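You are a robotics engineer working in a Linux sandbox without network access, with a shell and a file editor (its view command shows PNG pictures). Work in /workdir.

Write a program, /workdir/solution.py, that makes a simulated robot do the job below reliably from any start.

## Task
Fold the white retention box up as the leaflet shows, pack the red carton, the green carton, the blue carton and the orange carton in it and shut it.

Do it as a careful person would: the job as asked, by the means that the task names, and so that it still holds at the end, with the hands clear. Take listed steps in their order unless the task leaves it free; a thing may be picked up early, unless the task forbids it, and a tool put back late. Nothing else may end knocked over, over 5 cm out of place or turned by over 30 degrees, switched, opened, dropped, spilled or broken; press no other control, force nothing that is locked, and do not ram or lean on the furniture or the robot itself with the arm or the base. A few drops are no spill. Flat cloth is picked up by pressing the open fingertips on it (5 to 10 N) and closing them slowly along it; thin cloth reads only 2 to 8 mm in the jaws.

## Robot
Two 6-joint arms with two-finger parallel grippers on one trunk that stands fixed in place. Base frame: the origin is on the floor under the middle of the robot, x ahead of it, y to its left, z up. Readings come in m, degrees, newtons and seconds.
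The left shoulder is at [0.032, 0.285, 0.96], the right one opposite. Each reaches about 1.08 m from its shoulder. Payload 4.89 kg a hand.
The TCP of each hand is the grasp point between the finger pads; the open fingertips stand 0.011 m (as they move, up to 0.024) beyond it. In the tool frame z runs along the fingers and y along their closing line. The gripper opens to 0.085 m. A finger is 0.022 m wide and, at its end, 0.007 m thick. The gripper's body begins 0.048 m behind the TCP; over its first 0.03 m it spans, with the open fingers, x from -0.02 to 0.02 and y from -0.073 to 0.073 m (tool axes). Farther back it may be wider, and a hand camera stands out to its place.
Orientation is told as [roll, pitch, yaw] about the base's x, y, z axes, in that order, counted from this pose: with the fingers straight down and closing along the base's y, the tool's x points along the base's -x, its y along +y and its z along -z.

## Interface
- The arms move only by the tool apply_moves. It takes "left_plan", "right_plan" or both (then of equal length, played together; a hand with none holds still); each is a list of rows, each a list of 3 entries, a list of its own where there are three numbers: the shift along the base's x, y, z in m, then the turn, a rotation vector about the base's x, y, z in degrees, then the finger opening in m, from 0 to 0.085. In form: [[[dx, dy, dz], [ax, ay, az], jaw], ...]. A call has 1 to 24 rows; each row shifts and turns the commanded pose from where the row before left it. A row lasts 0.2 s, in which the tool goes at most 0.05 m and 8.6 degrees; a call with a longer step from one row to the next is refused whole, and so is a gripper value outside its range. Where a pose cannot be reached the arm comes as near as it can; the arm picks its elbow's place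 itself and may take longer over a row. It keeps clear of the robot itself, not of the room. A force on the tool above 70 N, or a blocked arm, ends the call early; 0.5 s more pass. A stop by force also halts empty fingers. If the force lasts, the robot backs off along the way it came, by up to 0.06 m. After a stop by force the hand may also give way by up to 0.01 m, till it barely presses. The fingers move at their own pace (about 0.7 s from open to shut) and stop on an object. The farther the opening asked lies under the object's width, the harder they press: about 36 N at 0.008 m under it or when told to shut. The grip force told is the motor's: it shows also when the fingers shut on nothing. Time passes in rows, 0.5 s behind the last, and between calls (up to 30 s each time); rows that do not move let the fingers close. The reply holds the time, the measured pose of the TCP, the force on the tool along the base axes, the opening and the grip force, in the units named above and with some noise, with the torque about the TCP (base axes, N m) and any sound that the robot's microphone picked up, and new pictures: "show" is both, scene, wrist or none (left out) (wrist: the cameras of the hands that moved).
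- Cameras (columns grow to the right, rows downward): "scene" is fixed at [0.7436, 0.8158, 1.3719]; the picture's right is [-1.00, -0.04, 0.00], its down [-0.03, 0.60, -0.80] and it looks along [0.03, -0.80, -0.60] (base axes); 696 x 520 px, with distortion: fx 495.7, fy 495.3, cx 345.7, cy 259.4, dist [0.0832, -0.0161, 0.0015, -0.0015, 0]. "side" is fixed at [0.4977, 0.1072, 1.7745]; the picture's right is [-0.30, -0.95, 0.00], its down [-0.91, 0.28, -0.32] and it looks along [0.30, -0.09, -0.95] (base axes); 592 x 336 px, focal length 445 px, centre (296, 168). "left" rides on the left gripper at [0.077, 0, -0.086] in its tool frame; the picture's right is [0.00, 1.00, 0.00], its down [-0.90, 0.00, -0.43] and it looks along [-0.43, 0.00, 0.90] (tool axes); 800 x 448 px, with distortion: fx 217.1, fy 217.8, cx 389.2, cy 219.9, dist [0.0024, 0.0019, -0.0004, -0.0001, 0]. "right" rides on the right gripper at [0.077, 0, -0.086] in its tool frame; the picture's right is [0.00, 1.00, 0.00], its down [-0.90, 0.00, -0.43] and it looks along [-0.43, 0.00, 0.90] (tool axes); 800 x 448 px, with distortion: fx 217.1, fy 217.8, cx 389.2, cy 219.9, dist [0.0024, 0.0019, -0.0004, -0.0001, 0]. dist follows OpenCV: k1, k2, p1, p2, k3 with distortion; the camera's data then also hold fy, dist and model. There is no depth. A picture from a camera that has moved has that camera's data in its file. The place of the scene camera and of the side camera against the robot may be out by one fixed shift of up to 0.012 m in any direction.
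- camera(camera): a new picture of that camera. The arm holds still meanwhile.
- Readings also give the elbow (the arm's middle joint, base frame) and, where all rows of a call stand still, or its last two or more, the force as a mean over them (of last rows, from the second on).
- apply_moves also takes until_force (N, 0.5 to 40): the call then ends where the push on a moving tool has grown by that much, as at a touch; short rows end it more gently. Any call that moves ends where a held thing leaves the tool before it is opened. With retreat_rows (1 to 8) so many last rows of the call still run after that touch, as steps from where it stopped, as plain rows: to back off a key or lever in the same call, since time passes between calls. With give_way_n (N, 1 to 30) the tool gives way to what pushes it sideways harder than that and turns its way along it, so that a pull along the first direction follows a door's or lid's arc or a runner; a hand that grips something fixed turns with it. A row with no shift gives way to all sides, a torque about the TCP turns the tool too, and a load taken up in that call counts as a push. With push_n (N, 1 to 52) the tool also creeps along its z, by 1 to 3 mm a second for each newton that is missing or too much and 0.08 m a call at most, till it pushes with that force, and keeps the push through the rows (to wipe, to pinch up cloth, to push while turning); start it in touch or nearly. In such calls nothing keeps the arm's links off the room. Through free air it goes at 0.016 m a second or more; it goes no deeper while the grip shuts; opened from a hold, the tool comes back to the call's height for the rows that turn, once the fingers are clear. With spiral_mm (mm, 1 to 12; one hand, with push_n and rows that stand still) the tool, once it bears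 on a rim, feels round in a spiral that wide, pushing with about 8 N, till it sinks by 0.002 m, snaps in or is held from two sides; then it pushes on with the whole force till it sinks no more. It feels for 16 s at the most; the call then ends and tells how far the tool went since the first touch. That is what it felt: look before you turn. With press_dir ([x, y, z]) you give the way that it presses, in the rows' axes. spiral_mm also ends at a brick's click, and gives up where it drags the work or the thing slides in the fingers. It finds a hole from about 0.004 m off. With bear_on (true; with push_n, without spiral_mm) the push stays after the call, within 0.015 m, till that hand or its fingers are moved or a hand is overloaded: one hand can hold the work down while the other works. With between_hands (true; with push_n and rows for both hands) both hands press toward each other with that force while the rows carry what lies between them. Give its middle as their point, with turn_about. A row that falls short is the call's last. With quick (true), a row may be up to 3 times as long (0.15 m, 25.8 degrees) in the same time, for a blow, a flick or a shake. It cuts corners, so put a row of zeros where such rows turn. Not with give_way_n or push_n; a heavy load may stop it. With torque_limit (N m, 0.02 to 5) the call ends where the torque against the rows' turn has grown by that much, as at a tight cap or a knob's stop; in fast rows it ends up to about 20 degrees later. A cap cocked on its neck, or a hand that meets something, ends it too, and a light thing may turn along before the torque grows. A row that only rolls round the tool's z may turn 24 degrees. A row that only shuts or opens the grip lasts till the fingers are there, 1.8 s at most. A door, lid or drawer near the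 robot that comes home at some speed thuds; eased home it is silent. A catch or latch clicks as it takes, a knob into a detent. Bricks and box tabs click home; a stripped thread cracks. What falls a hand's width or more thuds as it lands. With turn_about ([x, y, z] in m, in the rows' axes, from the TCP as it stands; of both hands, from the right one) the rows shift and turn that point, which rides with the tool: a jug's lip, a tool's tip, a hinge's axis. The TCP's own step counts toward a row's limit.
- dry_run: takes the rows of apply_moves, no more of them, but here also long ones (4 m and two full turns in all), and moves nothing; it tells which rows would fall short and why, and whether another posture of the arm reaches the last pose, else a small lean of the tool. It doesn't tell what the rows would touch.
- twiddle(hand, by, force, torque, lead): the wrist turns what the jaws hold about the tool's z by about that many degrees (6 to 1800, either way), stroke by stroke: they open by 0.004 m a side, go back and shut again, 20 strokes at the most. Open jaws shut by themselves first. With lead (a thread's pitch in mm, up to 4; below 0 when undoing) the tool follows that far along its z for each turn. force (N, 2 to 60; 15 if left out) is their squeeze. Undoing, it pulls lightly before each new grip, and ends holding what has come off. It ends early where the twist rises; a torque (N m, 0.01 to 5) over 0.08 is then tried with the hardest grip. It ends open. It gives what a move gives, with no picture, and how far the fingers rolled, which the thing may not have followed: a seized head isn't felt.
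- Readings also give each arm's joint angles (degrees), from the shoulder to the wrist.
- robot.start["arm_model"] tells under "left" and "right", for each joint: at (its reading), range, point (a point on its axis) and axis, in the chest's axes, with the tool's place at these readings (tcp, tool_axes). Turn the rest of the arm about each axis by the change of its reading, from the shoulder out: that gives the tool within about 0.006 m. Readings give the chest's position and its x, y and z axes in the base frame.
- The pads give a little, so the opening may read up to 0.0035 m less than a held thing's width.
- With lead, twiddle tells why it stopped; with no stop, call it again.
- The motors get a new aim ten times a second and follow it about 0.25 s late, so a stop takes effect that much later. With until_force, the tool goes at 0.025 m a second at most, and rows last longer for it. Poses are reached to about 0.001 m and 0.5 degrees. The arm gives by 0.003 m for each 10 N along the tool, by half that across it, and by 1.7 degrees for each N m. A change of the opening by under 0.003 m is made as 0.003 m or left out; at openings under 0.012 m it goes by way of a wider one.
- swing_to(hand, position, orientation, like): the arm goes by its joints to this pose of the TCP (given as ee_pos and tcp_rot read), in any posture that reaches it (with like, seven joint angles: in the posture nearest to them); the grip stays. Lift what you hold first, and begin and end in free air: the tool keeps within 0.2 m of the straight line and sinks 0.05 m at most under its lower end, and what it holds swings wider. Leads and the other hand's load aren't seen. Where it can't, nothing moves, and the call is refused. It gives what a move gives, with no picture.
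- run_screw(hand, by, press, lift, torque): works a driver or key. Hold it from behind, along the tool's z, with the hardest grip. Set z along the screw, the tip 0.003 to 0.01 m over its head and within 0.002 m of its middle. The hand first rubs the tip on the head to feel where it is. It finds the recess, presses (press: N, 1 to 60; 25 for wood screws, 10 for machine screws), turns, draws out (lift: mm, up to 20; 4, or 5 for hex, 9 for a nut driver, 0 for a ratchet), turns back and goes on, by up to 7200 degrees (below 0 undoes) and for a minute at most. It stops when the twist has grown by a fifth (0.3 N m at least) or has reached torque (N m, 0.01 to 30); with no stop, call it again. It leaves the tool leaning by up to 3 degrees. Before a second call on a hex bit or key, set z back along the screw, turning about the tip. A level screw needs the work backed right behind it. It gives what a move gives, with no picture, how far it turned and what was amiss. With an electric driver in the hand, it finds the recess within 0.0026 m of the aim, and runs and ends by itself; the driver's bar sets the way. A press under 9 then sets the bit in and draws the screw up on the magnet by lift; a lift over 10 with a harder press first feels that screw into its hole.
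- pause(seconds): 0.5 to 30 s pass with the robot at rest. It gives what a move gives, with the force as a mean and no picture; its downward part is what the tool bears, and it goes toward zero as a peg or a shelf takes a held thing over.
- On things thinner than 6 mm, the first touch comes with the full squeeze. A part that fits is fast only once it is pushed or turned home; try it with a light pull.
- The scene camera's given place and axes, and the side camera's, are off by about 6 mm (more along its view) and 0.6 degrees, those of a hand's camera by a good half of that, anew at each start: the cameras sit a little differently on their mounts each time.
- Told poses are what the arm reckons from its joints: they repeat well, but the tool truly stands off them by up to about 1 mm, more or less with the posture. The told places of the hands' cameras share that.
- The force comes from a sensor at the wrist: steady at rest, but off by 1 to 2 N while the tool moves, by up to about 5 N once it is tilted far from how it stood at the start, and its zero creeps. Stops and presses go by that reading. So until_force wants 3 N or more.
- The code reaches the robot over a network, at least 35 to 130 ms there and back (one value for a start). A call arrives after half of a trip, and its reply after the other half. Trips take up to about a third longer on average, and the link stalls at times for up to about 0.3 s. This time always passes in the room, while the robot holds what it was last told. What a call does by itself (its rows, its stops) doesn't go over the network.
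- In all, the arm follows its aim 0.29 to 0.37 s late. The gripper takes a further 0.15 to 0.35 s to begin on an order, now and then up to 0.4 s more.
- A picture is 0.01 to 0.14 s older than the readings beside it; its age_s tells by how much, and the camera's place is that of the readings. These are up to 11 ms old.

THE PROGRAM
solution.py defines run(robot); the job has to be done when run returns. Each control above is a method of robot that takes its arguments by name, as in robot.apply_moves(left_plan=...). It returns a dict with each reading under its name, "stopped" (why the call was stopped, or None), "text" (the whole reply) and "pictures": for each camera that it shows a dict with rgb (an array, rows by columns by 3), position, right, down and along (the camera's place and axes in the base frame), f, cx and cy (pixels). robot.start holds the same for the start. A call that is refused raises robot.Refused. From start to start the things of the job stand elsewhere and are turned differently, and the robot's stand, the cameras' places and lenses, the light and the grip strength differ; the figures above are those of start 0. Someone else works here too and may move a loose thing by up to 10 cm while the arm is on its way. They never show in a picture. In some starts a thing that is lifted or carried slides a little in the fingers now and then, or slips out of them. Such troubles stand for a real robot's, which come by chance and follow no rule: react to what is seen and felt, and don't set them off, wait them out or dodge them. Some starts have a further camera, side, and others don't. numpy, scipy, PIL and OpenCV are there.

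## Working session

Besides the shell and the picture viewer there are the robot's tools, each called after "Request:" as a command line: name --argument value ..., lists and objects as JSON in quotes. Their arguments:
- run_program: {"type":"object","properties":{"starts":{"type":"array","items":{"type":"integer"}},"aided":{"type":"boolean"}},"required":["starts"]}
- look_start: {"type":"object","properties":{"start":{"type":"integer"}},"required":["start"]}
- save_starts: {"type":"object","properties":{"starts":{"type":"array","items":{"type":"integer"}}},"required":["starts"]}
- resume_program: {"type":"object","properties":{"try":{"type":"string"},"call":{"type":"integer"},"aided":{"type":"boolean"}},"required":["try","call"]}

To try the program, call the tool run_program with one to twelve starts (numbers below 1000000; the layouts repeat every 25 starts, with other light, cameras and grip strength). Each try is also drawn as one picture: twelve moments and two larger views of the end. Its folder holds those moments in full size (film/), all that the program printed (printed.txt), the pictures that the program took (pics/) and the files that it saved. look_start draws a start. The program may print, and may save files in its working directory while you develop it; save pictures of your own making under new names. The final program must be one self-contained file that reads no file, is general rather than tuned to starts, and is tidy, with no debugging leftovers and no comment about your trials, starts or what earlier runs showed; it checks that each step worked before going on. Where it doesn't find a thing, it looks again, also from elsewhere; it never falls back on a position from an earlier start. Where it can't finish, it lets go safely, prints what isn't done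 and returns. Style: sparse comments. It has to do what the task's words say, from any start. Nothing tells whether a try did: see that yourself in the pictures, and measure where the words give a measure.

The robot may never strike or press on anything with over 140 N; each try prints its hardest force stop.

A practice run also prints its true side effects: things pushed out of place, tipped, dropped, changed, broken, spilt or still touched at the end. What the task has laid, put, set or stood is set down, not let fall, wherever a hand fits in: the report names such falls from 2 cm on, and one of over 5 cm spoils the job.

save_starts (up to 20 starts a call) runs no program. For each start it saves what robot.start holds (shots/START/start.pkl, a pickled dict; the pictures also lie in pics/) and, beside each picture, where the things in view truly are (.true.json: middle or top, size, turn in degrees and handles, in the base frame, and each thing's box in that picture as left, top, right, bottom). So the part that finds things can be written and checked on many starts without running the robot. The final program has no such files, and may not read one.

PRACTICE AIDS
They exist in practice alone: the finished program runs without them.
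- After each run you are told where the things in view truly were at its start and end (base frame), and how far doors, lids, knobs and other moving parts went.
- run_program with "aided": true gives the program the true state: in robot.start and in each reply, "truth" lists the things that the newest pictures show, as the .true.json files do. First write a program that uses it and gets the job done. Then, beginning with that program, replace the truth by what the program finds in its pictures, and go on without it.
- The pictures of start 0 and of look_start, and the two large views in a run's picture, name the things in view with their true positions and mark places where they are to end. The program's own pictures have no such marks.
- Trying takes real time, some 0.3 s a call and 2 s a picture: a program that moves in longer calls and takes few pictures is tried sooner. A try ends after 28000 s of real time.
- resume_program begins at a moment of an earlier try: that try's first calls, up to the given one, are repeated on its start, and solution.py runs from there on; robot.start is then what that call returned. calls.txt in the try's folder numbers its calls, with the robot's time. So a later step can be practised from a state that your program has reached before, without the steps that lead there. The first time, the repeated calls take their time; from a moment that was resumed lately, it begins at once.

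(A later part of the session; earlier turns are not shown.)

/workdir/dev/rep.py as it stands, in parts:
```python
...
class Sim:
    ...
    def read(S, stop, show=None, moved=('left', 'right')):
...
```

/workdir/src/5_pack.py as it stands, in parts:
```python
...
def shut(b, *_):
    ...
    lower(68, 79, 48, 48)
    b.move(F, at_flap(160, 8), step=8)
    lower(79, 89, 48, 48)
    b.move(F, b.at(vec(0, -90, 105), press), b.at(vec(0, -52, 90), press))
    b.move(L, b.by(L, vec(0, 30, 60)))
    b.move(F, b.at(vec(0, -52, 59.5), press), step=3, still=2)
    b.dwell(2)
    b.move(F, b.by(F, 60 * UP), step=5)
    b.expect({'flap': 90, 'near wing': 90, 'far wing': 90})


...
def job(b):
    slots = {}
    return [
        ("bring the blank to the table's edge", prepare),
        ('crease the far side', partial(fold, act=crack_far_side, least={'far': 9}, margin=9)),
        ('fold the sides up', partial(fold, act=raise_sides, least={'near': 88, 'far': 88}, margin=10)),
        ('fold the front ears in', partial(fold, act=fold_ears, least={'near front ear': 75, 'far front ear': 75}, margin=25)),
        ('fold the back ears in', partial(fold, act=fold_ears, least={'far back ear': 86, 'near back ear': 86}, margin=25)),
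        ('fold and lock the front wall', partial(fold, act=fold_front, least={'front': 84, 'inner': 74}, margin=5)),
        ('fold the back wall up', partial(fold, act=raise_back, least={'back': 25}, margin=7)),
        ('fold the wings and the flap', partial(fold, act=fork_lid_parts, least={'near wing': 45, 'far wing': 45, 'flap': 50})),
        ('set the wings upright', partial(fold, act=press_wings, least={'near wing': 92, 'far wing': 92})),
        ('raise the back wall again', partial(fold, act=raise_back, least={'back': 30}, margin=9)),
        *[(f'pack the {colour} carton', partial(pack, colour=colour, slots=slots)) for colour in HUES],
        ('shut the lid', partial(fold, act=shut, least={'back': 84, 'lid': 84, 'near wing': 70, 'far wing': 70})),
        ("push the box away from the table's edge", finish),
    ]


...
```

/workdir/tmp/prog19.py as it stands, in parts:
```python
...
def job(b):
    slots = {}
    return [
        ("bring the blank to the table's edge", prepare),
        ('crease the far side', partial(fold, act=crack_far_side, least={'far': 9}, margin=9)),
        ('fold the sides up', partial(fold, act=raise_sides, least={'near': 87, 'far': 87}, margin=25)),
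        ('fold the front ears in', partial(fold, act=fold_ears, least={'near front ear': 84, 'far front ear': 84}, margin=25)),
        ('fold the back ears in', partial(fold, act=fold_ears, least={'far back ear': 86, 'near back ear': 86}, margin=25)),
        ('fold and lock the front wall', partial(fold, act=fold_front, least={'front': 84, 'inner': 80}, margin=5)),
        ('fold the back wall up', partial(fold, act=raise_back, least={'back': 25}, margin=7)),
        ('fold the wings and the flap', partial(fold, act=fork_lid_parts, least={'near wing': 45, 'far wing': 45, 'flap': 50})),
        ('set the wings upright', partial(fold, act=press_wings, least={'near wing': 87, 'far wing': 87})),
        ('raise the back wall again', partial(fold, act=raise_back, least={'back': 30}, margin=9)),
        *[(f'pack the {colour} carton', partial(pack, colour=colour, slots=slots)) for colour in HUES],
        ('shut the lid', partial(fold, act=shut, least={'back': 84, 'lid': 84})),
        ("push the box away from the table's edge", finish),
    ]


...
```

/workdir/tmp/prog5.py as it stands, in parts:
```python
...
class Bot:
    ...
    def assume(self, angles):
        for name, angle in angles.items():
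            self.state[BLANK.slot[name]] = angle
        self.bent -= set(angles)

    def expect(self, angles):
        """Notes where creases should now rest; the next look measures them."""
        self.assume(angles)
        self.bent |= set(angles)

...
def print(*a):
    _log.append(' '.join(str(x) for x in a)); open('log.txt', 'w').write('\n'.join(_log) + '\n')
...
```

View /workdir/tmp/b.png

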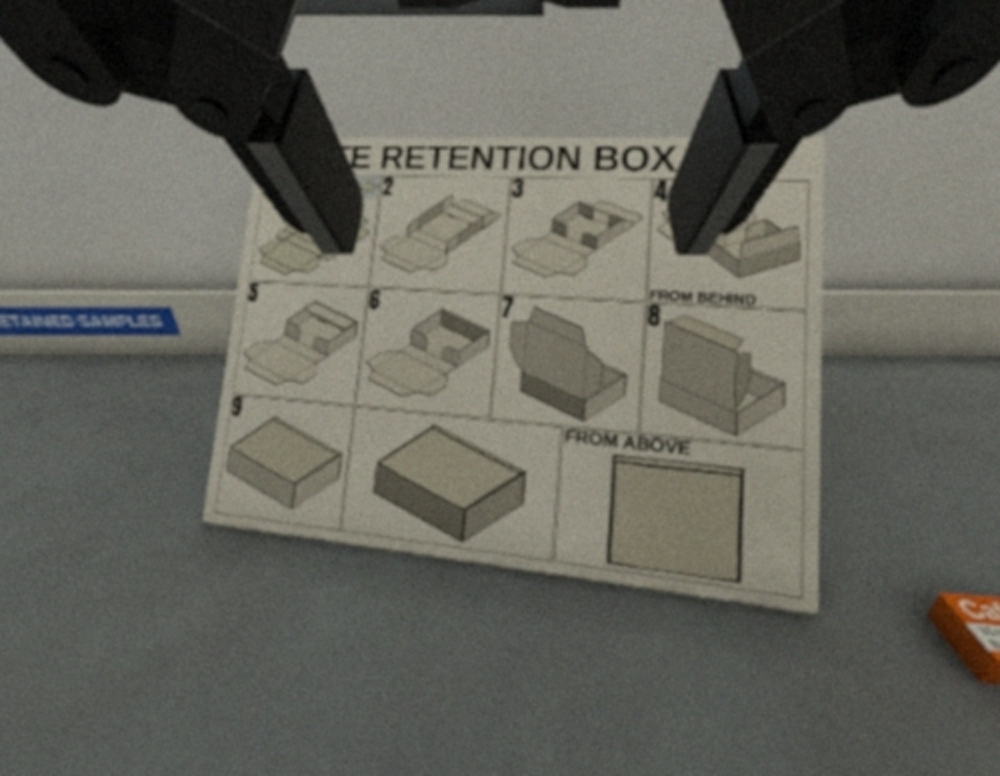

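```bash
cd /workdir; python - <<'EOF'
p='src/5_pack.py'; s=open(p).read()
s=s.replace("    b.expect({'flap': 90, 'near wing': 90, 'far wing': 90})\n","    b.assume({'flap': 88})\n")
s=s.replace("least={'back': 84, 'lid': 84, 'near wing': 70, 'far wing': 70}","least={'back': 84, 'lid': 84}")
open(p,'w').write(s)
EOF
cat > summ <<'EOF'
#!/usr/bin/env python
"""summ RUN: one line per start with retries, troubles and the end"""
import sys, glob, re
for d in sorted(glob.glob('/workdir/runs/%s_*' % sys.argv[1])):
    t = open(d + '/log.txt').read(); parts = re.split(r'== step (\d+) ', t); out = []
    for n, p in zip(parts[1::2], parts[2::2]):
        k = len(re.findall(r'^L\d+ attempt', p, re.M)); x = len(re.findall(r'!!', p))
        if k > 1 or x: out.append('%s:%d%s' % (n, k, '!' * x))
    sup = [float(x) for x in re.findall(r'sup ([\d.]+)', t)]; errs = [max(abs(float(v)) for v in x.split()) for x in re.findall(r'err \[([^\]]*)\]', t)]
    print(d.split('/')[-1], 'last', parts[-2], ' '.join(out), 'clicks', t.count('click'), 'minsup %.2f' % min(sup or [0]), 'maxerr %.1f' % max(errs[1:] or [0]), *re.findall(r'Stopped: [^.]*', t), 'CRASH' * ('Traceback' in t))
EOF
chmod +x summ; ./summ 053; src/build dev
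```

```text
053_start10 last 16 2:3 9:2 14:3 clicks 2 minsup 0.46 maxerr 6.9 
053_start12 last 16 2:3 5:2 14:3 clicks 2 minsup 0.47 maxerr 8.0 
053_start16 last 14 0:2 2:3 5:2 8:2 9:2 14:0!! clicks 2 minsup 0.45 maxerr 4.9 Stopped: the box is not in sight 
053_start21 last 13 0:2 2:3 6:2 clicks 2 minsup 0.57 maxerr 4.2 Stopped: the orange carton could not be gripped 
053_start24 last 13 2:3 5:2 clicks 2 minsup 0.70 maxerr 3.7 Stopped: the orange carton is out of reach 
053_start3 last 16 0:2 2:2 6:4 clicks 2 minsup 0.57 maxerr 2.3 
```

Request:
run_program --starts '[101,102,104,106,108,109,111,113,115,117]' --aided true

```text
start 101: the program ran to its end; ended at 859 s after 453 calls; force stops 0; side effects: none; picture: runs/057_start101/film.png
truly, at the start (base frame, m): white retention box middle [0.748, 0.036, 0.741], turned -179.0 degrees; red carton middle [0.835, 0.367, 0.75], turned -20.0 degrees; white retention box inside top [0.748, 0.034, 0.743], turned -179.0 degrees; green carton middle [0.966, 0.386, 0.75], turned 15.0 degrees; blue carton middle [0.95, -0.333, 0.75], turned 113.0 degrees; orange carton middle [0.751, -0.348, 0.75], turned 129.0 degrees; white retention box right front ear middle [0.629, 0.137, 0.741], turned to -0.0 degrees (shut 90.0, open 0.0); white retention box right side middle [0.63, 0.035, 0.741], turned to -0.0 degrees (shut 90.0, open 0.0); white retention box inner wall middle [0.746, 0.198, 0.741], turned to -0.0 degrees (shut 90.0, open 0.0); white retention box wall top middle [0.747, 0.169, 0.741], turned to -0.0 degrees (shut 90.0, open 0.0); white retention box front wall middle [0.747, 0.139, 0.741], turned to -0.0 degrees (shut 90.0, open 0.0); white retention box right back ear middle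 [0.631, -0.068, 0.741], turned to 0.0 degrees (shut 90.0, open 0.0)
truly, at the end (base frame, m): white retention box middle [0.729, 0.02, 0.741], turned -180.0 degrees; red carton middle [0.767, 0.047, 0.753], turned 0.0 degrees; white retention box inside top [0.729, 0.019, 0.743], turned -180.0 degrees; green carton middle [0.69, 0.047, 0.753], turned 0.0 degrees; blue carton middle [0.767, -0.006, 0.753], turned 180.0 degrees; orange carton middle [0.693, -0.005, 0.753], turned 180.0 degrees; white retention box wall top middle [0.729, 0.094, 0.794], turned to 94.5 degrees (shut 90.0, open 0.0); white retention box front wall middle [0.729, 0.097, 0.768], turned to 89.5 degrees (shut 90.0, open 0.0); white retention box lid flap middle [0.729, 0.086, 0.773], turned to 87.5 degrees (shut 90.0, open 0.0); white retention box inner wall middle [0.729, 0.09, 0.768], turned to 84.7 degrees (shut 90.0, open 0.0); white retention box right front ear middle [0.667, 0.094, 0.767], turned to 89.6 degrees (shut 90.0, open 0.0); white retention box left front ear middle [0.791, 0.094, 0.768], turned to 89.6 degrees (shut 90.0, open 0.0); white retention box back wall middle [0.729, -0.057, 0.768], turned to 87.6 degrees (shut 90.0, open 0.0); white retention box right back ear middle [0.667, -0.053, 0.767], turned to 89.5 degrees (shut 90.0, open 0.0); white retention box left back ear middle [0.791, -0.053, 0.768], turned to 89.5 degrees (shut 90.0, open 0.0); white retention box lid middle [0.729, 0.013, 0.795], turned to 92.2 degrees (shut 90.0, open 0.0)
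truly, parts that move: white retention box right front ear turns from 90 (shut) to 0 (open) degrees: -0 at the start, -69.6 to 144.6 on the way, 89.6 at the end; white retention box right side turns from 90 (shut) to 0 (open) degrees: -0 at the start, -0.1 to 158.3 on the way, 91.2 at the end; white retention box inner wall turns from 90 (shut) to 0 (open) degrees: -0 at the start, -0 to 109.5 on the way, 84.7 at the end; white retention box wall top turns from 90 (shut) to 0 (open) degrees: -0 at the start, -0 to 98.7 on the way, 94.5 at the end; white retention box front wall turns from 90 (shut) to 0 (open) degrees: -0 at the start, -0 to 90.5 on the way, 89.5 at the end; white retention box right back ear turns from 90 (shut) to 0 (open) degrees: 0 at the start, -69.6 to 150.5 on the way, 89.5 at the end; white retention box lid flap turns from 90 (shut) to 0 (open) degrees: 0 at the start, -7.1 to 108.9 on the way, 87.5 at the end; white retention box lid turns from 90 (shut) to 0 (open) degrees: 0 at the start, -1.4 to 92.2 on the way, 92.2 at the end

start 102: the program ran to its end; ended at 912 s after 496 calls; force stops 0; side effects: none; picture: runs/057_start102/film.png
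truly, at the start (base frame, m): white retention box middle [0.802, 0.011, 0.741], turned 155.0 degrees; red carton middle [0.787, 0.286, 0.75], turned -64.0 degrees; white retention box inside top [0.802, 0.01, 0.743], turned 155.0 degrees; green carton middle [0.97, 0.219, 0.75], turned 123.0 degrees; blue carton middle [0.756, -0.394, 0.75], turned -132.0 degrees; orange carton middle [0.901, -0.422, 0.75], turned -64.0 degrees; white retention box right front ear middle [0.738, 0.154, 0.741], turned to -0.0 degrees (shut 90.0, open 0.0); white retention box lid flap middle [0.679, -0.257, 0.741], turned to 0.0 degrees (shut 90.0, open 0.0); white retention box right side middle [0.695, 0.061, 0.741], turned to 0.0 degrees (shut 90.0, open 0.0); white retention box lid middle [0.718, -0.172, 0.741], turned to 0.0 degrees (shut 90.0, open 0.0); white retention box right back ear middle [0.652, -0.033, 0.741], turned to 0.0 degrees (shut 90.0, open 0.0); white retention box left lid wing middle [0.814, -0.219, 0.741], turned to 0.0 degrees (shut 90.0, open 0.0); white retention box right lid wing middle [0.619, -0.13, 0.741], turned to 0.0 degrees (shut 90.0, open 0.0); white retention box front wall middle [0.845, 0.105, 0.741], turned to -0.0 degrees (shut 90.0, open 0.0); white retention box wall top middle [0.858, 0.132, 0.741], turned to -0.0 degrees (shut 90.0, open 0.0); white retention box inner wall middle [0.87, 0.159, 0.741], turned to -0.0 degrees (shut 90.0, open 0.0)
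truly, at the end (base frame, m): white retention box middle [0.73, 0.024, 0.741], turned -179.0 degrees; red carton middle [0.769, 0.051, 0.753], turned 1.0 degrees; white retention box inside top [0.73, 0.023, 0.743], turned -179.0 degrees; green carton middle [0.693, 0.05, 0.753], turned -180.0 degrees; blue carton middle [0.769, -0.004, 0.753], turned -179.0 degrees; orange carton middle [0.692, -0.004, 0.753], turned 1.0 degrees; white retention box wall top middle [0.73, 0.098, 0.794], turned to 94.5 degrees (shut 90.0, open 0.0); white retention box front wall middle [0.73, 0.101, 0.768], turned to 89.5 degrees (shut 90.0, open 0.0); white retention box lid flap middle [0.73, 0.089, 0.774], turned to 87.8 degrees (shut 90.0, open 0.0); white retention box inner wall middle [0.73, 0.094, 0.768], turned to 84.8 degrees (shut 90.0, open 0.0); white retention box right front ear middle [0.668, 0.097, 0.767], turned to 89.6 degrees (shut 90.0, open 0.0); white retention box left front ear middle [0.791, 0.098, 0.767], turned to 89.6 degrees (shut 90.0, open 0.0); white retention box back wall middle [0.731, -0.053, 0.768], turned to 87.6 degrees (shut 90.0, open 0.0); white retention box right back ear middle [0.67, -0.05, 0.767], turned to 89.5 degrees (shut 90.0, open 0.0); white retention box left back ear middle [0.793, -0.049, 0.767], turned to 89.5 degrees (shut 90.0, open 0.0); white retention box lid middle [0.731, 0.017, 0.795], turned to 91.8 degrees (shut 90.0, open 0.0)
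truly, parts that move: white retention box right front ear turns from 90 (shut) to 0 (open) degrees: -0 at the start, -70.6 to 145.9 on the way, 89.6 at the end; white retention box lid flap turns from 90 (shut) to 0 (open) degrees: 0 at the start, 0 to 114.6 on the way, 87.8 at the end; white retention box right side turns from 90 (shut) to 0 (open) degrees: 0 at the start, -1.4 to 158.6 on the way, 91.2 at the end; white retention box lid turns from 90 (shut) to 0 (open) degrees: 0 at the start, -1.8 to 91.8 on the way, 91.8 at the end; white retention box right back ear turns from 90 (shut) to 0 (open) degrees: 0 at the start, -70.6 to 151.5 on the way, 89.5 at the end; white retention box left lid wing turns from 90 (shut) to 0 (open) degrees: 0 at the start, 0 to 163.9 on the way, 93.9 at the end; white retention box right lid wing turns from 90 (shut) to 0 (open) degrees: 0 at the start, 0 to 164.6 on the way, 94.6 at the end; white retention box front wall turns from 90 (shut) to 0 (open) degrees: -0 at the start, -0 to 90.5 on the way, 89.5 at the end

start 104: the program ran to its end; ended at 922 s after 491 calls; force stops 0; side effects: none; picture: runs/057_start104/film.png
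truly, at the start (base frame, m): white retention box middle [0.729, 0.03, 0.741], turned -172.0 degrees; red carton middle [0.975, 0.24, 0.75], turned 160.0 degrees; white retention box inside top [0.73, 0.028, 0.743], turned -172.0 degrees; green carton middle [0.748, 0.317, 0.75], turned -100.0 degrees; blue carton middle [0.694, -0.369, 0.75], turned 105.0 degrees; orange carton middle [0.86, -0.318, 0.75], turned -110.0 degrees; white retention box inner wall middle [0.707, 0.191, 0.741], turned to -0.0 degrees (shut 90.0, open 0.0); white retention box wall top middle [0.711, 0.162, 0.741], turned to -0.0 degrees (shut 90.0, open 0.0); white retention box right front ear middle [0.599, 0.116, 0.741], turned to -0.0 degrees (shut 90.0, open 0.0); white retention box front wall middle [0.715, 0.132, 0.741], turned to -0.0 degrees (shut 90.0, open 0.0); white retention box right lid wing middle [0.651, -0.187, 0.741], turned to 0.0 degrees (shut 90.0, open 0.0); white retention box right back ear middle [0.626, -0.088, 0.741], turned to 0.0 degrees (shut 90.0, open 0.0); white retention box lid middle [0.757, -0.169, 0.741], turned to 0.0 degrees (shut 90.0, open 0.0); white retention box right side middle [0.612, 0.014, 0.741], turned to 0.0 degrees (shut 90.0, open 0.0); white retention box lid flap middle [0.769, -0.262, 0.741], turned to 0.0 degrees (shut 90.0, open 0.0); white retention box left front ear middle [0.832, 0.148, 0.741], turned to -0.0 degrees (shut 90.0, open 0.0)
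truly, at the end (base frame, m): white retention box middle [0.681, 0.023, 0.741], turned -180.0 degrees; red carton middle [0.718, 0.049, 0.753], turned -180.0 degrees; white retention box inside top [0.681, 0.022, 0.743], turned -180.0 degrees; green carton middle [0.644, 0.048, 0.753], turned -180.0 degrees; blue carton middle [0.719, -0.005, 0.753], turned -180.0 degrees; orange carton middle [0.645, -0.006, 0.753], turned -180.0 degrees; white retention box wall top middle [0.681, 0.097, 0.794], turned to 94.5 degrees (shut 90.0, open 0.0); white retention box front wall middle [0.681, 0.1, 0.768], turned to 89.5 degrees (shut 90.0, open 0.0); white retention box left front ear middle [0.742, 0.097, 0.767], turned to 89.6 degrees (shut 90.0, open 0.0); white retention box lid flap middle [0.681, 0.088, 0.774], turned to 87.8 degrees (shut 90.0, open 0.0); white retention box inner wall middle [0.681, 0.093, 0.768], turned to 84.7 degrees (shut 90.0, open 0.0); white retention box right front ear middle [0.618, 0.096, 0.768], turned to 89.6 degrees (shut 90.0, open 0.0); white retention box back wall middle [0.682, -0.054, 0.768], turned to 87.6 degrees (shut 90.0, open 0.0); white retention box left back ear middle [0.743, -0.05, 0.767], turned to 89.5 degrees (shut 90.0, open 0.0); white retention box right back ear middle [0.619, -0.051, 0.768], turned to 89.5 degrees (shut 90.0, open 0.0); white retention box lid middle [0.681, 0.016, 0.795], turned to 91.9 degrees (shut 90.0, open 0.0)
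truly, parts that move: white retention box inner wall turns from 90 (shut) to 0 (open) degrees: -0 at the start, -0 to 109.4 on the way, 84.7 at the end; white retention box wall top turns from 90 (shut) to 0 (open) degrees: -0 at the start, -0 to 98.6 on the way, 94.5 at the end; white retention box right front ear turns from 90 (shut) to 0 (open) degrees: -0 at the start, -62.2 to 144.4 on the way, 89.6 at the end; white retention box front wall turns from 90 (shut) to 0 (open) degrees: -0 at the start, -0.1 to 90.5 on the way, 89.5 at the end; white retention box right lid wing turns from 90 (shut) to 0 (open) degrees: 0 at the start, -0.1 to 163.6 on the way, 94.1 at the end; white retention box right back ear turns from 90 (shut) to 0 (open) degrees: 0 at the start, -62.1 to 151.2 on the way, 89.5 at the end; white retention box lid turns from 90 (shut) to 0 (open) degrees: 0 at the start, -1.8 to 91.9 on the way, 91.9 at the end; white retention box right side turns from 90 (shut) to 0 (open) degrees: 0 at the start, -1.4 to 156 on the way, 89.8 at the end

start 106: the program ran to its end; ended at 903 s after 476 calls; force stops 0; side effects: none; picture: runs/057_start106/film.png
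truly, at the start (base frame, m): white retention box middle [0.796, 0.03, 0.741], turned -159.0 degrees; red carton middle [0.676, 0.266, 0.75], turned -36.0 degrees; white retention box inside top [0.797, 0.029, 0.743], turned -159.0 degrees; green carton middle [0.737, 0.39, 0.75], turned -2.0 degrees; blue carton middle [0.642, -0.224, 0.75], turned -94.0 degrees; orange carton middle [0.723, -0.426, 0.75], turned -131.0 degrees; white retention box right lid wing middle [0.77, -0.199, 0.741], turned to 0.0 degrees (shut 90.0, open 0.0); white retention box lid flap middle [0.903, -0.244, 0.741], turned to 0.0 degrees (shut 90.0, open 0.0); white retention box right back ear middle [0.723, -0.108, 0.741], turned to 0.0 degrees (shut 90.0, open 0.0); white retention box inner wall middle [0.737, 0.182, 0.741], turned to -0.0 degrees (shut 90.0, open 0.0); white retention box wall top middle [0.748, 0.154, 0.741], turned to -0.0 degrees (shut 90.0, open 0.0); white retention box lid middle [0.869, -0.157, 0.741], turned to 0.0 degrees (shut 90.0, open 0.0); white retention box right front ear middle [0.649, 0.083, 0.741], turned to -0.0 degrees (shut 90.0, open 0.0); white retention box front wall middle [0.759, 0.126, 0.741], turned to -0.0 degrees (shut 90.0, open 0.0); white retention box back wall middle [0.834, -0.066, 0.741], turned to -0.0 degrees (shut 90.0, open 0.0); white retention box right side middle [0.686, -0.013, 0.741], turned to 0.0 degrees (shut 90.0, open 0.0)
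truly, at the end (base frame, m): white retention box middle [0.682, 0.021, 0.741], turned -179.0 degrees; red carton middle [0.72, 0.047, 0.753], turned 1.0 degrees; white retention box inside top [0.682, 0.019, 0.743], turned -179.0 degrees; green carton middle [0.645, 0.047, 0.753], turned 0.0 degrees; blue carton middle [0.72, -0.007, 0.753], turned 1.0 degrees; orange carton middle [0.645, -0.007, 0.753], turned -180.0 degrees; white retention box wall top middle [0.681, 0.094, 0.794], turned to 94.5 degrees (shut 90.0, open 0.0); white retention box front wall middle [0.681, 0.097, 0.768], turned to 89.5 degrees (shut 90.0, open 0.0); white retention box left front ear middle [0.743, 0.095, 0.768], turned to 89.6 degrees (shut 90.0, open 0.0); white retention box lid flap middle [0.681, 0.086, 0.773], turned to 87.6 degrees (shut 90.0, open 0.0); white retention box inner wall middle [0.681, 0.09, 0.768], turned to 84.7 degrees (shut 90.0, open 0.0); white retention box right front ear middle [0.619, 0.093, 0.768], turned to 89.6 degrees (shut 90.0, open 0.0); white retention box back wall middle [0.683, -0.057, 0.768], turned to 87.6 degrees (shut 90.0, open 0.0); white retention box left back ear middle [0.745, -0.052, 0.768], turned to 89.5 degrees (shut 90.0, open 0.0); white retention box right back ear middle [0.62, -0.053, 0.768], turned to 89.5 degrees (shut 90.0, open 0.0); white retention box lid middle [0.682, 0.013, 0.795], turned to 92.0 degrees (shut 90.0, open 0.0)
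truly, parts that move: white retention box right lid wing turns from 90 (shut) to 0 (open) degrees: 0 at the start, 0 to 165.7 on the way, 95.1 at the end; white retention box lid flap turns from 90 (shut) to 0 (open) degrees: 0 at the start, 0 to 110.2 on the way, 87.6 at the end; white retention box right back ear turns from 90 (shut) to 0 (open) degrees: 0 at the start, -62.3 to 157.6 on the way, 89.5 at the end; white retention box inner wall turns from 90 (shut) to 0 (open) degrees: -0 at the start, -0 to 109.4 on the way, 84.7 at the end; white retention box wall top turns from 90 (shut) to 0 (open) degrees: -0 at the start, -0 to 98.5 on the way, 94.5 at the end; white retention box lid turns from 90 (shut) to 0 (open) degrees: 0 at the start, -1.8 to 92 on the way, 92 at the end; white retention box right front ear turns from 90 (shut) to 0 (open) degrees: -0 at the start, -62.3 to 145.5 on the way, 89.6 at the end; white retention box front wall turns from 90 (shut) to 0 (open) degrees: -0 at the start, -0.1 to 90.5 on the way, 89.5 at the end

start 108: the program ran to its end; ended at 967 s after 503 calls; force stops 0; side effects: none; picture: runs/057_start108/film.png
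truly, at the start (base frame, m): white retention box middle [0.825, -0.09, 0.741], turned 38.0 degrees; red carton middle [0.819, 0.244, 0.75], turned 157.0 degrees; white retention box inside top [0.824, -0.088, 0.743], turned 38.0 degrees; green carton middle [0.952, 0.235, 0.75], turned -61.0 degrees; blue carton middle [0.695, -0.262, 0.75], turned -41.0 degrees; orange carton middle [0.928, -0.357, 0.75], turned 129.0 degrees; white retention box lid flap middle [0.644, 0.143, 0.741], turned to 0.0 degrees (shut 90.0, open 0.0); white retention box lid middle [0.701, 0.069, 0.741], turned to -0.0 degrees (shut 90.0, open 0.0); white retention box left side middle [0.732, -0.162, 0.741], turned to 0.0 degrees (shut 90.0, open 0.0); white retention box right lid wing middle [0.784, 0.138, 0.741], turned to 0.0 degrees (shut 90.0, open 0.0); white retention box left lid wing middle [0.615, 0.006, 0.741], turned to 0.0 degrees (shut 90.0, open 0.0); white retention box left front ear middle [0.795, -0.243, 0.741], turned to -0.0 degrees (shut 90.0, open 0.0); white retention box left back ear middle [0.669, -0.081, 0.741], turned to 0.0 degrees (shut 90.0, open 0.0); white retention box back wall middle [0.761, -0.008, 0.741], turned to -0.0 degrees (shut 90.0, open 0.0); white retention box right back ear middle [0.855, 0.064, 0.741], turned to 0.0 degrees (shut 90.0, open 0.0); white retention box front wall middle [0.888, -0.171, 0.741], turned to -0.0 degrees (shut 90.0, open 0.0)
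truly, at the end (base frame, m): white retention box middle [0.73, -0.025, 0.741], turned -2.0 degrees; red carton middle [0.769, 0.003, 0.753], turned 178.0 degrees; white retention box inside top [0.73, -0.023, 0.743], turned -2.0 degrees; green carton middle [0.694, 0.005, 0.753], turned -2.0 degrees; blue carton middle [0.767, -0.052, 0.753], turned -2.0 degrees; orange carton middle [0.691, -0.049, 0.753], turned 178.0 degrees; white retention box wall top middle [0.728, -0.098, 0.794], turned to 94.5 degrees (shut 90.0, open 0.0); white retention box front wall middle [0.728, -0.101, 0.768], turned to 89.5 degrees (shut 90.0, open 0.0); white retention box lid flap middle [0.728, -0.09, 0.773], turned to 87.4 degrees (shut 90.0, open 0.0); white retention box inner wall middle [0.728, -0.094, 0.768], turned to 84.7 degrees (shut 90.0, open 0.0); white retention box right front ear middle [0.79, -0.1, 0.768], turned to 89.6 degrees (shut 90.0, open 0.0); white retention box left front ear middle [0.666, -0.096, 0.768], turned to 89.6 degrees (shut 90.0, open 0.0); white retention box back wall middle [0.733, 0.053, 0.768], turned to 87.6 degrees (shut 90.0, open 0.0); white retention box left back ear middle [0.67, 0.051, 0.768], turned to 89.5 degrees (shut 90.0, open 0.0); white retention box lid middle [0.731, -0.017, 0.795], turned to 92.3 degrees (shut 90.0, open 0.0); white retention box right back ear middle [0.795, 0.047, 0.768], turned to 89.5 degrees (shut 90.0, open 0.0)
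truly, parts that move: white retention box lid flap turns from 90 (shut) to 0 (open) degrees: 0 at the start, 0 to 109.9 on the way, 87.4 at the end; white retention box lid turns from 90 (shut) to 0 (open) degrees: -0 at the start, -1.6 to 92.3 on the way, 92.3 at the end; white retention box left side turns from 90 (shut) to 0 (open) degrees: 0 at the start, -0.4 to 155.4 on the way, 89.9 at the end; white retention box right lid wing turns from 90 (shut) to 0 (open) degrees: 0 at the start, 0 to 162.2 on the way, 93.1 at the end; white retention box left lid wing turns from 90 (shut) to 0 (open) degrees: 0 at the start, 0 to 163 on the way, 93.7 at the end; white retention box left front ear turns from 90 (shut) to 0 (open) degrees: -0 at the start, -60.4 to 144.9 on the way, 89.6 at the end; white retention box left back ear turns from 90 (shut) to 0 (open) degrees: 0 at the start, -60.4 to 151.5 on the way, 89.5 at the end; white retention box back wall turns from 90 (shut) to 0 (open) degrees: -0 at the start, -1.2 to 90.5 on the way, 87.6 at the end

start 109: the program ran to its end; ended at 1042 s after 638 calls; force stops 0; side effects: none; picture: runs/057_start109/film.png
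truly, at the start (base frame, m): white retention box middle [0.752, 0.078, 0.741], turned 173.0 degrees; red carton middle [0.88, 0.389, 0.75], turned -5.0 degrees; white retention box inside top [0.752, 0.076, 0.743], turned 173.0 degrees; green carton middle [0.903, 0.316, 0.75], turned 140.0 degrees; blue carton middle [0.72, -0.308, 0.75], turned 102.0 degrees; orange carton middle [0.732, -0.452, 0.75], turned 162.0 degrees; white retention box lid flap middle [0.718, -0.215, 0.741], turned to 0.0 degrees (shut 90.0, open 0.0); white retention box right lid wing middle [0.622, -0.113, 0.741], turned to 0.0 degrees (shut 90.0, open 0.0); white retention box lid middle [0.729, -0.122, 0.741], turned to 0.0 degrees (shut 90.0, open 0.0); white retention box left lid wing middle [0.835, -0.137, 0.741], turned to 0.0 degrees (shut 90.0, open 0.0); white retention box right back ear middle [0.623, -0.01, 0.741], turned to 0.0 degrees (shut 90.0, open 0.0); white retention box back wall middle [0.74, -0.025, 0.741], turned to -0.0 degrees (shut 90.0, open 0.0)
truly, at the end (base frame, m): white retention box middle [0.626, 0.019, 0.741], turned -179.0 degrees; red carton middle [0.664, 0.046, 0.753], turned 1.0 degrees; white retention box inside top [0.626, 0.017, 0.743], turned -179.0 degrees; green carton middle [0.586, 0.045, 0.753], turned -180.0 degrees; blue carton middle [0.664, -0.009, 0.753], turned -179.0 degrees; orange carton middle [0.768, 0.0, 0.75], turned -180.0 degrees; white retention box lid flap middle [0.628, -0.211, 0.883], turned to 58.4 degrees (shut 90.0, open 0.0); white retention box left lid wing middle [0.712, -0.146, 0.835], turned to 95.0 degrees (shut 90.0, open 0.0); white retention box lid middle [0.627, -0.157, 0.817], turned to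 0.0 degrees (shut 90.0, open 0.0); white retention box right lid wing middle [0.542, -0.148, 0.835], turned to 94.0 degrees (shut 90.0, open 0.0); white retention box wall top middle [0.625, 0.092, 0.794], turned to 94.5 degrees (shut 90.0, open 0.0); white retention box left front ear middle [0.687, 0.093, 0.768], turned to 89.6 degrees (shut 90.0, open 0.0); white retention box front wall middle [0.625, 0.095, 0.768], turned to 89.5 degrees (shut 90.0, open 0.0); white retention box inner wall middle [0.625, 0.088, 0.768], turned to 84.7 degrees (shut 90.0, open 0.0); white retention box left back ear middle [0.689, -0.055, 0.768], turned to 87.2 degrees (shut 90.0, open 0.0); white retention box back wall middle [0.627, -0.079, 0.758], turned to 37.5 degrees (shut 90.0, open 0.0)
truly, parts that move: white retention box lid flap turns from 90 (shut) to 0 (open) degrees: 0 at the start, 0 to 106.7 on the way, 58.4 at the end; white retention box right lid wing turns from 90 (shut) to 0 (open) degrees: 0 at the start, 0 to 163.6 on the way, 94 at the end; white retention box lid turns from 90 (shut) to 0 (open) degrees: 0 at the start, -1.8 to 3 on the way, 0 at the end; white retention box left lid wing turns from 90 (shut) to 0 (open) degrees: 0 at the start, 0 to 165.2 on the way, 95 at the end; white retention box right back ear turns from 90 (shut) to 0 (open) degrees: 0 at the start, -69.6 to 156.1 on the way, 89.6 at the end; white retention box back wall turns from 90 (shut) to 0 (open) degrees: -0 at the start, -1.2 to 89 on the way, 37.5 at the end; white retention box inner wall turns from 90 (shut) to 0 (open) degrees: -0 at the start, -0 to 109.1 on the way, 84.7 at the end; white retention box wall top turns from 90 (shut) to 0 (open) degrees: -0 at the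 start, -0 to 98.5 on the way, 94.5 at the end

start 111: the program ran to its end; ended at 883 s after 454 calls; force stops 0; side effects: none; picture: runs/057_start111/film.png
truly, at the start (base frame, m): white retention box middle [0.826, -0.098, 0.741], turned -6.0 degrees; red carton middle [0.73, 0.273, 0.75], turned 166.0 degrees; white retention box inside top [0.826, -0.097, 0.743], turned -6.0 degrees; green carton middle [0.7, 0.391, 0.75], turned -141.0 degrees; blue carton middle [0.803, -0.425, 0.75], turned 152.0 degrees; orange carton middle [0.927, -0.462, 0.75], turned -142.0 degrees; white retention box left front ear middle [0.698, -0.188, 0.741], turned to -0.0 degrees (shut 90.0, open 0.0); white retention box left lid wing middle [0.741, 0.116, 0.741], turned to 0.0 degrees (shut 90.0, open 0.0); white retention box inner wall middle [0.809, -0.26, 0.741], turned to -0.0 degrees (shut 90.0, open 0.0); white retention box wall top middle [0.812, -0.231, 0.741], turned to -0.0 degrees (shut 90.0, open 0.0); white retention box left back ear middle [0.719, 0.016, 0.741], turned to 0.0 degrees (shut 90.0, open 0.0); white retention box front wall middle [0.815, -0.201, 0.741], turned to -0.0 degrees (shut 90.0, open 0.0); white retention box left side middle [0.708, -0.086, 0.741], turned to -0.0 degrees (shut 90.0, open 0.0); white retention box lid middle [0.847, 0.102, 0.741], turned to 0.0 degrees (shut 90.0, open 0.0); white retention box lid flap middle [0.857, 0.195, 0.741], turned to 0.0 degrees (shut 90.0, open 0.0); white retention box back wall middle [0.837, 0.004, 0.741], turned to -0.0 degrees (shut 90.0, open 0.0)
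truly, at the end (base frame, m): white retention box middle [0.729, -0.023, 0.741], turned -2.0 degrees; red carton middle [0.767, 0.002, 0.753], turned 177.0 degrees; white retention box inside top [0.729, -0.021, 0.743], turned -2.0 degrees; green carton middle [0.691, 0.007, 0.753], turned 178.0 degrees; blue carton middle [0.765, -0.051, 0.753], turned 177.0 degrees; orange carton middle [0.691, -0.047, 0.753], turned 178.0 degrees; white retention box wall top middle [0.726, -0.096, 0.794], turned to 94.5 degrees (shut 90.0, open 0.0); white retention box front wall middle [0.726, -0.1, 0.768], turned to 89.5 degrees (shut 90.0, open 0.0); white retention box lid flap middle [0.727, -0.088, 0.775], turned to 88.1 degrees (shut 90.0, open 0.0); white retention box inner wall middle [0.726, -0.093, 0.768], turned to 84.7 degrees (shut 90.0, open 0.0); white retention box right front ear middle [0.788, -0.099, 0.767], turned to 89.6 degrees (shut 90.0, open 0.0); white retention box left front ear middle [0.665, -0.094, 0.767], turned to 89.6 degrees (shut 90.0, open 0.0); white retention box back wall middle [0.732, 0.055, 0.768], turned to 87.6 degrees (shut 90.0, open 0.0); white retention box left back ear middle [0.67, 0.053, 0.767], turned to 89.5 degrees (shut 90.0, open 0.0); white retention box right back ear middle [0.793, 0.048, 0.767], turned to 89.5 degrees (shut 90.0, open 0.0); white retention box lid middle [0.729, -0.016, 0.796], turned to 91.5 degrees (shut 90.0, open 0.0)
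truly, parts that move: white retention box left front ear turns from 90 (shut) to 0 (open) degrees: -0 at the start, -68.4 to 143.9 on the way, 89.6 at the end; white retention box left lid wing turns from 90 (shut) to 0 (open) degrees: 0 at the start, 0 to 163.7 on the way, 93.9 at the end; white retention box inner wall turns from 90 (shut) to 0 (open) degrees: -0 at the start, -0 to 109.6 on the way, 84.7 at the end; white retention box wall top turns from 90 (shut) to 0 (open) degrees: -0 at the start, -0 to 99 on the way, 94.5 at the end; white retention box left back ear turns from 90 (shut) to 0 (open) degrees: 0 at the start, -68.4 to 152.6 on the way, 89.5 at the end; white retention box front wall turns from 90 (shut) to 0 (open) degrees: -0 at the start, -0 to 90.5 on the way, 89.5 at the end; white retention box left side turns from 90 (shut) to 0 (open) degrees: -0 at the start, -1.4 to 157.9 on the way, 91.2 at the end; white retention box lid turns from 90 (shut) to 0 (open) degrees: 0 at the start, -1.7 to 91.5 on the way, 91.5 at the end

start 113: the program ran to its end; ended at 938 s after 489 calls; force stops 0; side effects: none; picture: runs/057_start113/film.png
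truly, at the start (base frame, m): white retention box middle [0.807, 0.002, 0.741], turned 160.0 degrees; red carton middle [0.755, 0.339, 0.75], turned -115.0 degrees; white retention box inside top [0.806, 0.0, 0.743], turned 160.0 degrees; green carton middle [0.98, 0.249, 0.75], turned 52.0 degrees; blue carton middle [0.759, -0.378, 0.75], turned 99.0 degrees; orange carton middle [0.895, -0.313, 0.75], turned -117.0 degrees; white retention box right lid wing middle [0.636, -0.154, 0.741], turned to 0.0 degrees (shut 90.0, open 0.0); white retention box right front ear middle [0.731, 0.138, 0.741], turned to -0.0 degrees (shut 90.0, open 0.0); white retention box lid flap middle [0.706, -0.275, 0.741], turned to 0.0 degrees (shut 90.0, open 0.0); white retention box lid middle [0.738, -0.187, 0.741], turned to 0.0 degrees (shut 90.0, open 0.0); white retention box right back ear middle [0.661, -0.054, 0.741], turned to 0.0 degrees (shut 90.0, open 0.0); white retention box right side middle [0.696, 0.042, 0.741], turned to 0.0 degrees (shut 90.0, open 0.0); white retention box back wall middle [0.771, -0.095, 0.741], turned to -0.0 degrees (shut 90.0, open 0.0); white retention box left lid wing middle [0.837, -0.227, 0.741], turned to 0.0 degrees (shut 90.0, open 0.0); white retention box inner wall middle [0.863, 0.154, 0.741], turned to -0.0 degrees (shut 90.0, open 0.0); white retention box wall top middle [0.852, 0.127, 0.741], turned to -0.0 degrees (shut 90.0, open 0.0)
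truly, at the end (base frame, m): white retention box middle [0.681, 0.023, 0.741], turned -179.0 degrees; red carton middle [0.721, 0.049, 0.753], turned -179.0 degrees; white retention box inside top [0.681, 0.022, 0.743], turned -179.0 degrees; green carton middle [0.643, 0.048, 0.753], turned 1.0 degrees; blue carton middle [0.718, -0.005, 0.753], turned -179.0 degrees; orange carton middle [0.644, -0.005, 0.753], turned -179.0 degrees; white retention box wall top middle [0.681, 0.097, 0.794], turned to 94.5 degrees (shut 90.0, open 0.0); white retention box front wall middle [0.68, 0.1, 0.768], turned to 89.5 degrees (shut 90.0, open 0.0); white retention box left front ear middle [0.743, 0.098, 0.768], turned to 89.6 degrees (shut 90.0, open 0.0); white retention box lid flap middle [0.681, 0.089, 0.774], turned to 87.8 degrees (shut 90.0, open 0.0); white retention box inner wall middle [0.681, 0.093, 0.768], turned to 84.7 degrees (shut 90.0, open 0.0); white retention box right front ear middle [0.618, 0.096, 0.768], turned to 89.6 degrees (shut 90.0, open 0.0); white retention box back wall middle [0.682, -0.054, 0.768], turned to 87.6 degrees (shut 90.0, open 0.0); white retention box left back ear middle [0.745, -0.049, 0.768], turned to 89.5 degrees (shut 90.0, open 0.0); white retention box lid middle [0.681, 0.016, 0.795], turned to 91.8 degrees (shut 90.0, open 0.0); white retention box right back ear middle [0.62, -0.051, 0.768], turned to 89.5 degrees (shut 90.0, open 0.0)
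truly, parts that move: white retention box right lid wing turns from 90 (shut) to 0 (open) degrees: 0 at the start, 0 to 163.9 on the way, 94.3 at the end; white retention box right front ear turns from 90 (shut) to 0 (open) degrees: -0 at the start, -64.5 to 146.3 on the way, 89.6 at the end; white retention box lid flap turns from 90 (shut) to 0 (open) degrees: 0 at the start, -1.6 to 113.8 on the way, 87.8 at the end; white retention box lid turns from 90 (shut) to 0 (open) degrees: 0 at the start, -2 to 91.8 on the way, 91.8 at the end; white retention box right back ear turns from 90 (shut) to 0 (open) degrees: 0 at the start, -64.5 to 150.1 on the way, 89.5 at the end; white retention box right side turns from 90 (shut) to 0 (open) degrees: 0 at the start, -1.5 to 156.7 on the way, 89.8 at the end; white retention box back wall turns from 90 (shut) to 0 (open) degrees: -0 at the start, -1.2 to 90.5 on the way, 87.6 at the end; white retention box left lid wing turns from 90 (shut) to 0 (open) degrees: 0 at the start, 0 to 164.4 on the way, 94.5 at the end

start 115: the program ran to its end; ended at 911 s after 484 calls; force stops 0; side effects: none; picture: runs/057_start115/film.png
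truly, at the start (base frame, m): white retention box middle [0.735, 0.136, 0.741], turned -170.0 degrees; red carton middle [0.67, 0.388, 0.75], turned 114.0 degrees; white retention box inside top [0.735, 0.134, 0.743], turned -170.0 degrees; green carton middle [0.927, 0.411, 0.75], turned 28.0 degrees; blue carton middle [0.711, -0.298, 0.75], turned -34.0 degrees; orange carton middle [0.845, -0.27, 0.75], turned 136.0 degrees; white retention box inner wall middle [0.707, 0.296, 0.741], turned to -0.0 degrees (shut 90.0, open 0.0); white retention box wall top middle [0.712, 0.267, 0.741], turned to -0.0 degrees (shut 90.0, open 0.0); white retention box right lid wing middle [0.665, -0.084, 0.741], turned to 0.0 degrees (shut 90.0, open 0.0); white retention box right front ear middle [0.601, 0.216, 0.741], turned to -0.0 degrees (shut 90.0, open 0.0); white retention box front wall middle [0.717, 0.238, 0.741], turned to -0.0 degrees (shut 90.0, open 0.0); white retention box right back ear middle [0.637, 0.014, 0.741], turned to 0.0 degrees (shut 90.0, open 0.0); white retention box lid flap middle [0.787, -0.154, 0.741], turned to 0.0 degrees (shut 90.0, open 0.0); white retention box lid middle [0.77, -0.062, 0.741], turned to 0.0 degrees (shut 90.0, open 0.0); white retention box right side middle [0.619, 0.115, 0.741], turned to 0.0 degrees (shut 90.0, open 0.0); white retention box left front ear middle [0.833, 0.258, 0.741], turned to -0.0 degrees (shut 90.0, open 0.0)
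truly, at the end (base frame, m): white retention box middle [0.68, 0.023, 0.741], turned -178.0 degrees; red carton middle [0.717, 0.05, 0.753], turned -178.0 degrees; white retention box inside top [0.68, 0.022, 0.743], turned -178.0 degrees; green carton middle [0.641, 0.048, 0.753], turned 2.0 degrees; blue carton middle [0.718, -0.003, 0.753], turned 2.0 degrees; orange carton middle [0.642, -0.006, 0.753], turned -178.0 degrees; white retention box wall top middle [0.678, 0.097, 0.794], turned to 94.5 degrees (shut 90.0, open 0.0); white retention box left front ear middle [0.74, 0.099, 0.768], turned to 89.6 degrees (shut 90.0, open 0.0); white retention box front wall middle [0.677, 0.1, 0.768], turned to 89.5 degrees (shut 90.0, open 0.0); white retention box lid flap middle [0.678, 0.089, 0.773], turned to 87.5 degrees (shut 90.0, open 0.0); white retention box inner wall middle [0.678, 0.093, 0.768], turned to 84.8 degrees (shut 90.0, open 0.0); white retention box right front ear middle [0.616, 0.095, 0.767], turned to 89.6 degrees (shut 90.0, open 0.0); white retention box back wall middle [0.682, -0.054, 0.768], turned to 87.6 degrees (shut 90.0, open 0.0); white retention box left back ear middle [0.745, -0.048, 0.768], turned to 89.5 degrees (shut 90.0, open 0.0); white retention box right back ear middle [0.621, -0.052, 0.767], turned to 89.5 degrees (shut 90.0, open 0.0); white retention box lid middle [0.68, 0.016, 0.795], turned to 92.2 degrees (shut 90.0, open 0.0)
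truly, parts that move: white retention box inner wall turns from 90 (shut) to 0 (open) degrees: -0 at the start, -0 to 109.9 on the way, 84.8 at the end; white retention box wall top turns from 90 (shut) to 0 (open) degrees: -0 at the start, -0 to 98.6 on the way, 94.5 at the end; white retention box right lid wing turns from 90 (shut) to 0 (open) degrees: 0 at the start, 0 to 162.5 on the way, 93.1 at the end; white retention box right front ear turns from 90 (shut) to 0 (open) degrees: -0 at the start, -69 to 144.6 on the way, 89.6 at the end; white retention box front wall turns from 90 (shut) to 0 (open) degrees: -0 at the start, -0 to 90.5 on the way, 89.5 at the end; white retention box right back ear turns from 90 (shut) to 0 (open) degrees: 0 at the start, -68.9 to 153.1 on the way, 89.5 at the end; white retention box lid flap turns from 90 (shut) to 0 (open) degrees: 0 at the start, 0 to 110.9 on the way, 87.5 at the end; white retention box lid turns from 90 (shut) to 0 (open) degrees: 0 at the start, -2 to 92.2 on the way, 92.2 at the end

start 117: the program ran to its end; ended at 941 s after 490 calls; force stops 0; side effects: none; picture: runs/057_start117/film.png
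truly, at the start (base frame, m): white retention box middle [0.806, 0.006, 0.741], turned 164.0 degrees; red carton middle [0.678, 0.245, 0.75], turned -42.0 degrees; white retention box inside top [0.806, 0.005, 0.743], turned 164.0 degrees; green carton middle [1.016, 0.319, 0.75], turned -51.0 degrees; blue carton middle [0.863, -0.433, 0.75], turned 22.0 degrees; orange carton middle [0.996, -0.393, 0.75], turned -172.0 degrees; white retention box lid flap middle [0.725, -0.277, 0.741], turned to 0.0 degrees (shut 90.0, open 0.0); white retention box right lid wing middle [0.647, -0.161, 0.741], turned to 0.0 degrees (shut 90.0, open 0.0); white retention box right front ear middle [0.721, 0.137, 0.741], turned to -0.0 degrees (shut 90.0, open 0.0); white retention box lid middle [0.751, -0.187, 0.741], turned to 0.0 degrees (shut 90.0, open 0.0); white retention box right side middle [0.693, 0.039, 0.741], turned to 0.0 degrees (shut 90.0, open 0.0); white retention box right back ear middle [0.665, -0.06, 0.741], turned to 0.0 degrees (shut 90.0, open 0.0); white retention box inner wall middle [0.851, 0.163, 0.741], turned to -0.0 degrees (shut 90.0, open 0.0); white retention box wall top middle [0.843, 0.134, 0.741], turned to -0.0 degrees (shut 90.0, open 0.0); white retention box front wall middle [0.835, 0.106, 0.741], turned to -0.0 degrees (shut 90.0, open 0.0); white retention box left lid wing middle [0.853, -0.22, 0.741], turned to 0.0 degrees (shut 90.0, open 0.0)
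truly, at the end (base frame, m): white retention box middle [0.73, 0.022, 0.741], turned -179.0 degrees; red carton middle [0.768, 0.05, 0.753], turned 1.0 degrees; white retention box inside top [0.73, 0.021, 0.743], turned -179.0 degrees; green carton middle [0.691, 0.049, 0.753], turned 1.0 degrees; blue carton middle [0.768, -0.005, 0.753], turned 1.0 degrees; orange carton middle [0.692, -0.006, 0.753], turned -179.0 degrees; white retention box wall top middle [0.729, 0.096, 0.794], turned to 94.5 degrees (shut 90.0, open 0.0); white retention box front wall middle [0.729, 0.099, 0.768], turned to 89.5 degrees (shut 90.0, open 0.0); white retention box lid flap middle [0.729, 0.088, 0.774], turned to 87.8 degrees (shut 90.0, open 0.0); white retention box inner wall middle [0.729, 0.092, 0.768], turned to 84.7 degrees (shut 90.0, open 0.0); white retention box right front ear middle [0.667, 0.095, 0.767], turned to 89.6 degrees (shut 90.0, open 0.0); white retention box left front ear middle [0.79, 0.097, 0.767], turned to 89.6 degrees (shut 90.0, open 0.0); white retention box back wall middle [0.732, -0.055, 0.768], turned to 87.6 degrees (shut 90.0, open 0.0); white retention box right back ear middle [0.67, -0.052, 0.767], turned to 89.5 degrees (shut 90.0, open 0.0); white retention box left back ear middle [0.793, -0.05, 0.767], turned to 89.5 degrees (shut 90.0, open 0.0); white retention box lid middle [0.73, 0.015, 0.795], turned to 91.9 degrees (shut 90.0, open 0.0)
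truly, parts that move: white retention box lid flap turns from 90 (shut) to 0 (open) degrees: 0 at the start, 0 to 109.4 on the way, 87.8 at the end; white retention box right lid wing turns from 90 (shut) to 0 (open) degrees: 0 at the start, 0 to 162.4 on the way, 93.2 at the end; white retention box right front ear turns from 90 (shut) to 0 (open) degrees: -0 at the start, -68.1 to 145.7 on the way, 89.6 at the end; white retention box lid turns from 90 (shut) to 0 (open) degrees: 0 at the start, -1.5 to 91.9 on the way, 91.9 at the end; white retention box right side turns from 90 (shut) to 0 (open) degrees: 0 at the start, 0 to 157.8 on the way, 91.2 at the end; white retention box right back ear turns from 90 (shut) to 0 (open) degrees: 0 at the start, -68 to 153.3 on the way, 89.5 at the end; white retention box inner wall turns from 90 (shut) to 0 (open) degrees: -0 at the start, -0 to 109.2 on the way, 84.7 at the end; white retention box wall top turns from 90 (shut) to 0 (open) degrees: -0 at the start, -0 to 99 on the way, 94.5 at the end
```

```bash
cd /workdir; ./summ 057
```

```text
057_start101 last 16 2:2 5:2 clicks 2 minsup 0.49 maxerr 4.1 
057_start102 last 16 0:2 2:3 5:2 9:2 clicks 2 minsup 0.69 maxerr 5.8 
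057_start104 last 16 0:2 2:3 5:2 clicks 2 minsup 0.53 maxerr 5.0 
057_start106 last 16 2:2 5:2 9:2 clicks 2 minsup 0.53 maxerr 5.1 
057_start108 last 16 0:3 2:2 5:2 clicks 2 minsup 0.60 maxerr 1.6 
057_start109 last 13 0:2 2:3 5:3 9:2 13:0! clicks 2 minsup 0.64 maxerr 2.1 Stopped: the orange carton could not be gripped 
057_start111 last 16 0:2 2:2 5:2 clicks 2 minsup 0.49 maxerr 3.3 
057_start113 last 16 0:2 2:2 5:2 clicks 2 minsup 0.46 maxerr 4.7 
057_start115 last 16 0:2 2:3 5:2 clicks 2 minsup 0.62 maxerr 2.0 
057_start117 last 16 2:3 5:2 clicks 2 minsup 0.67 maxerr 2.3 
```

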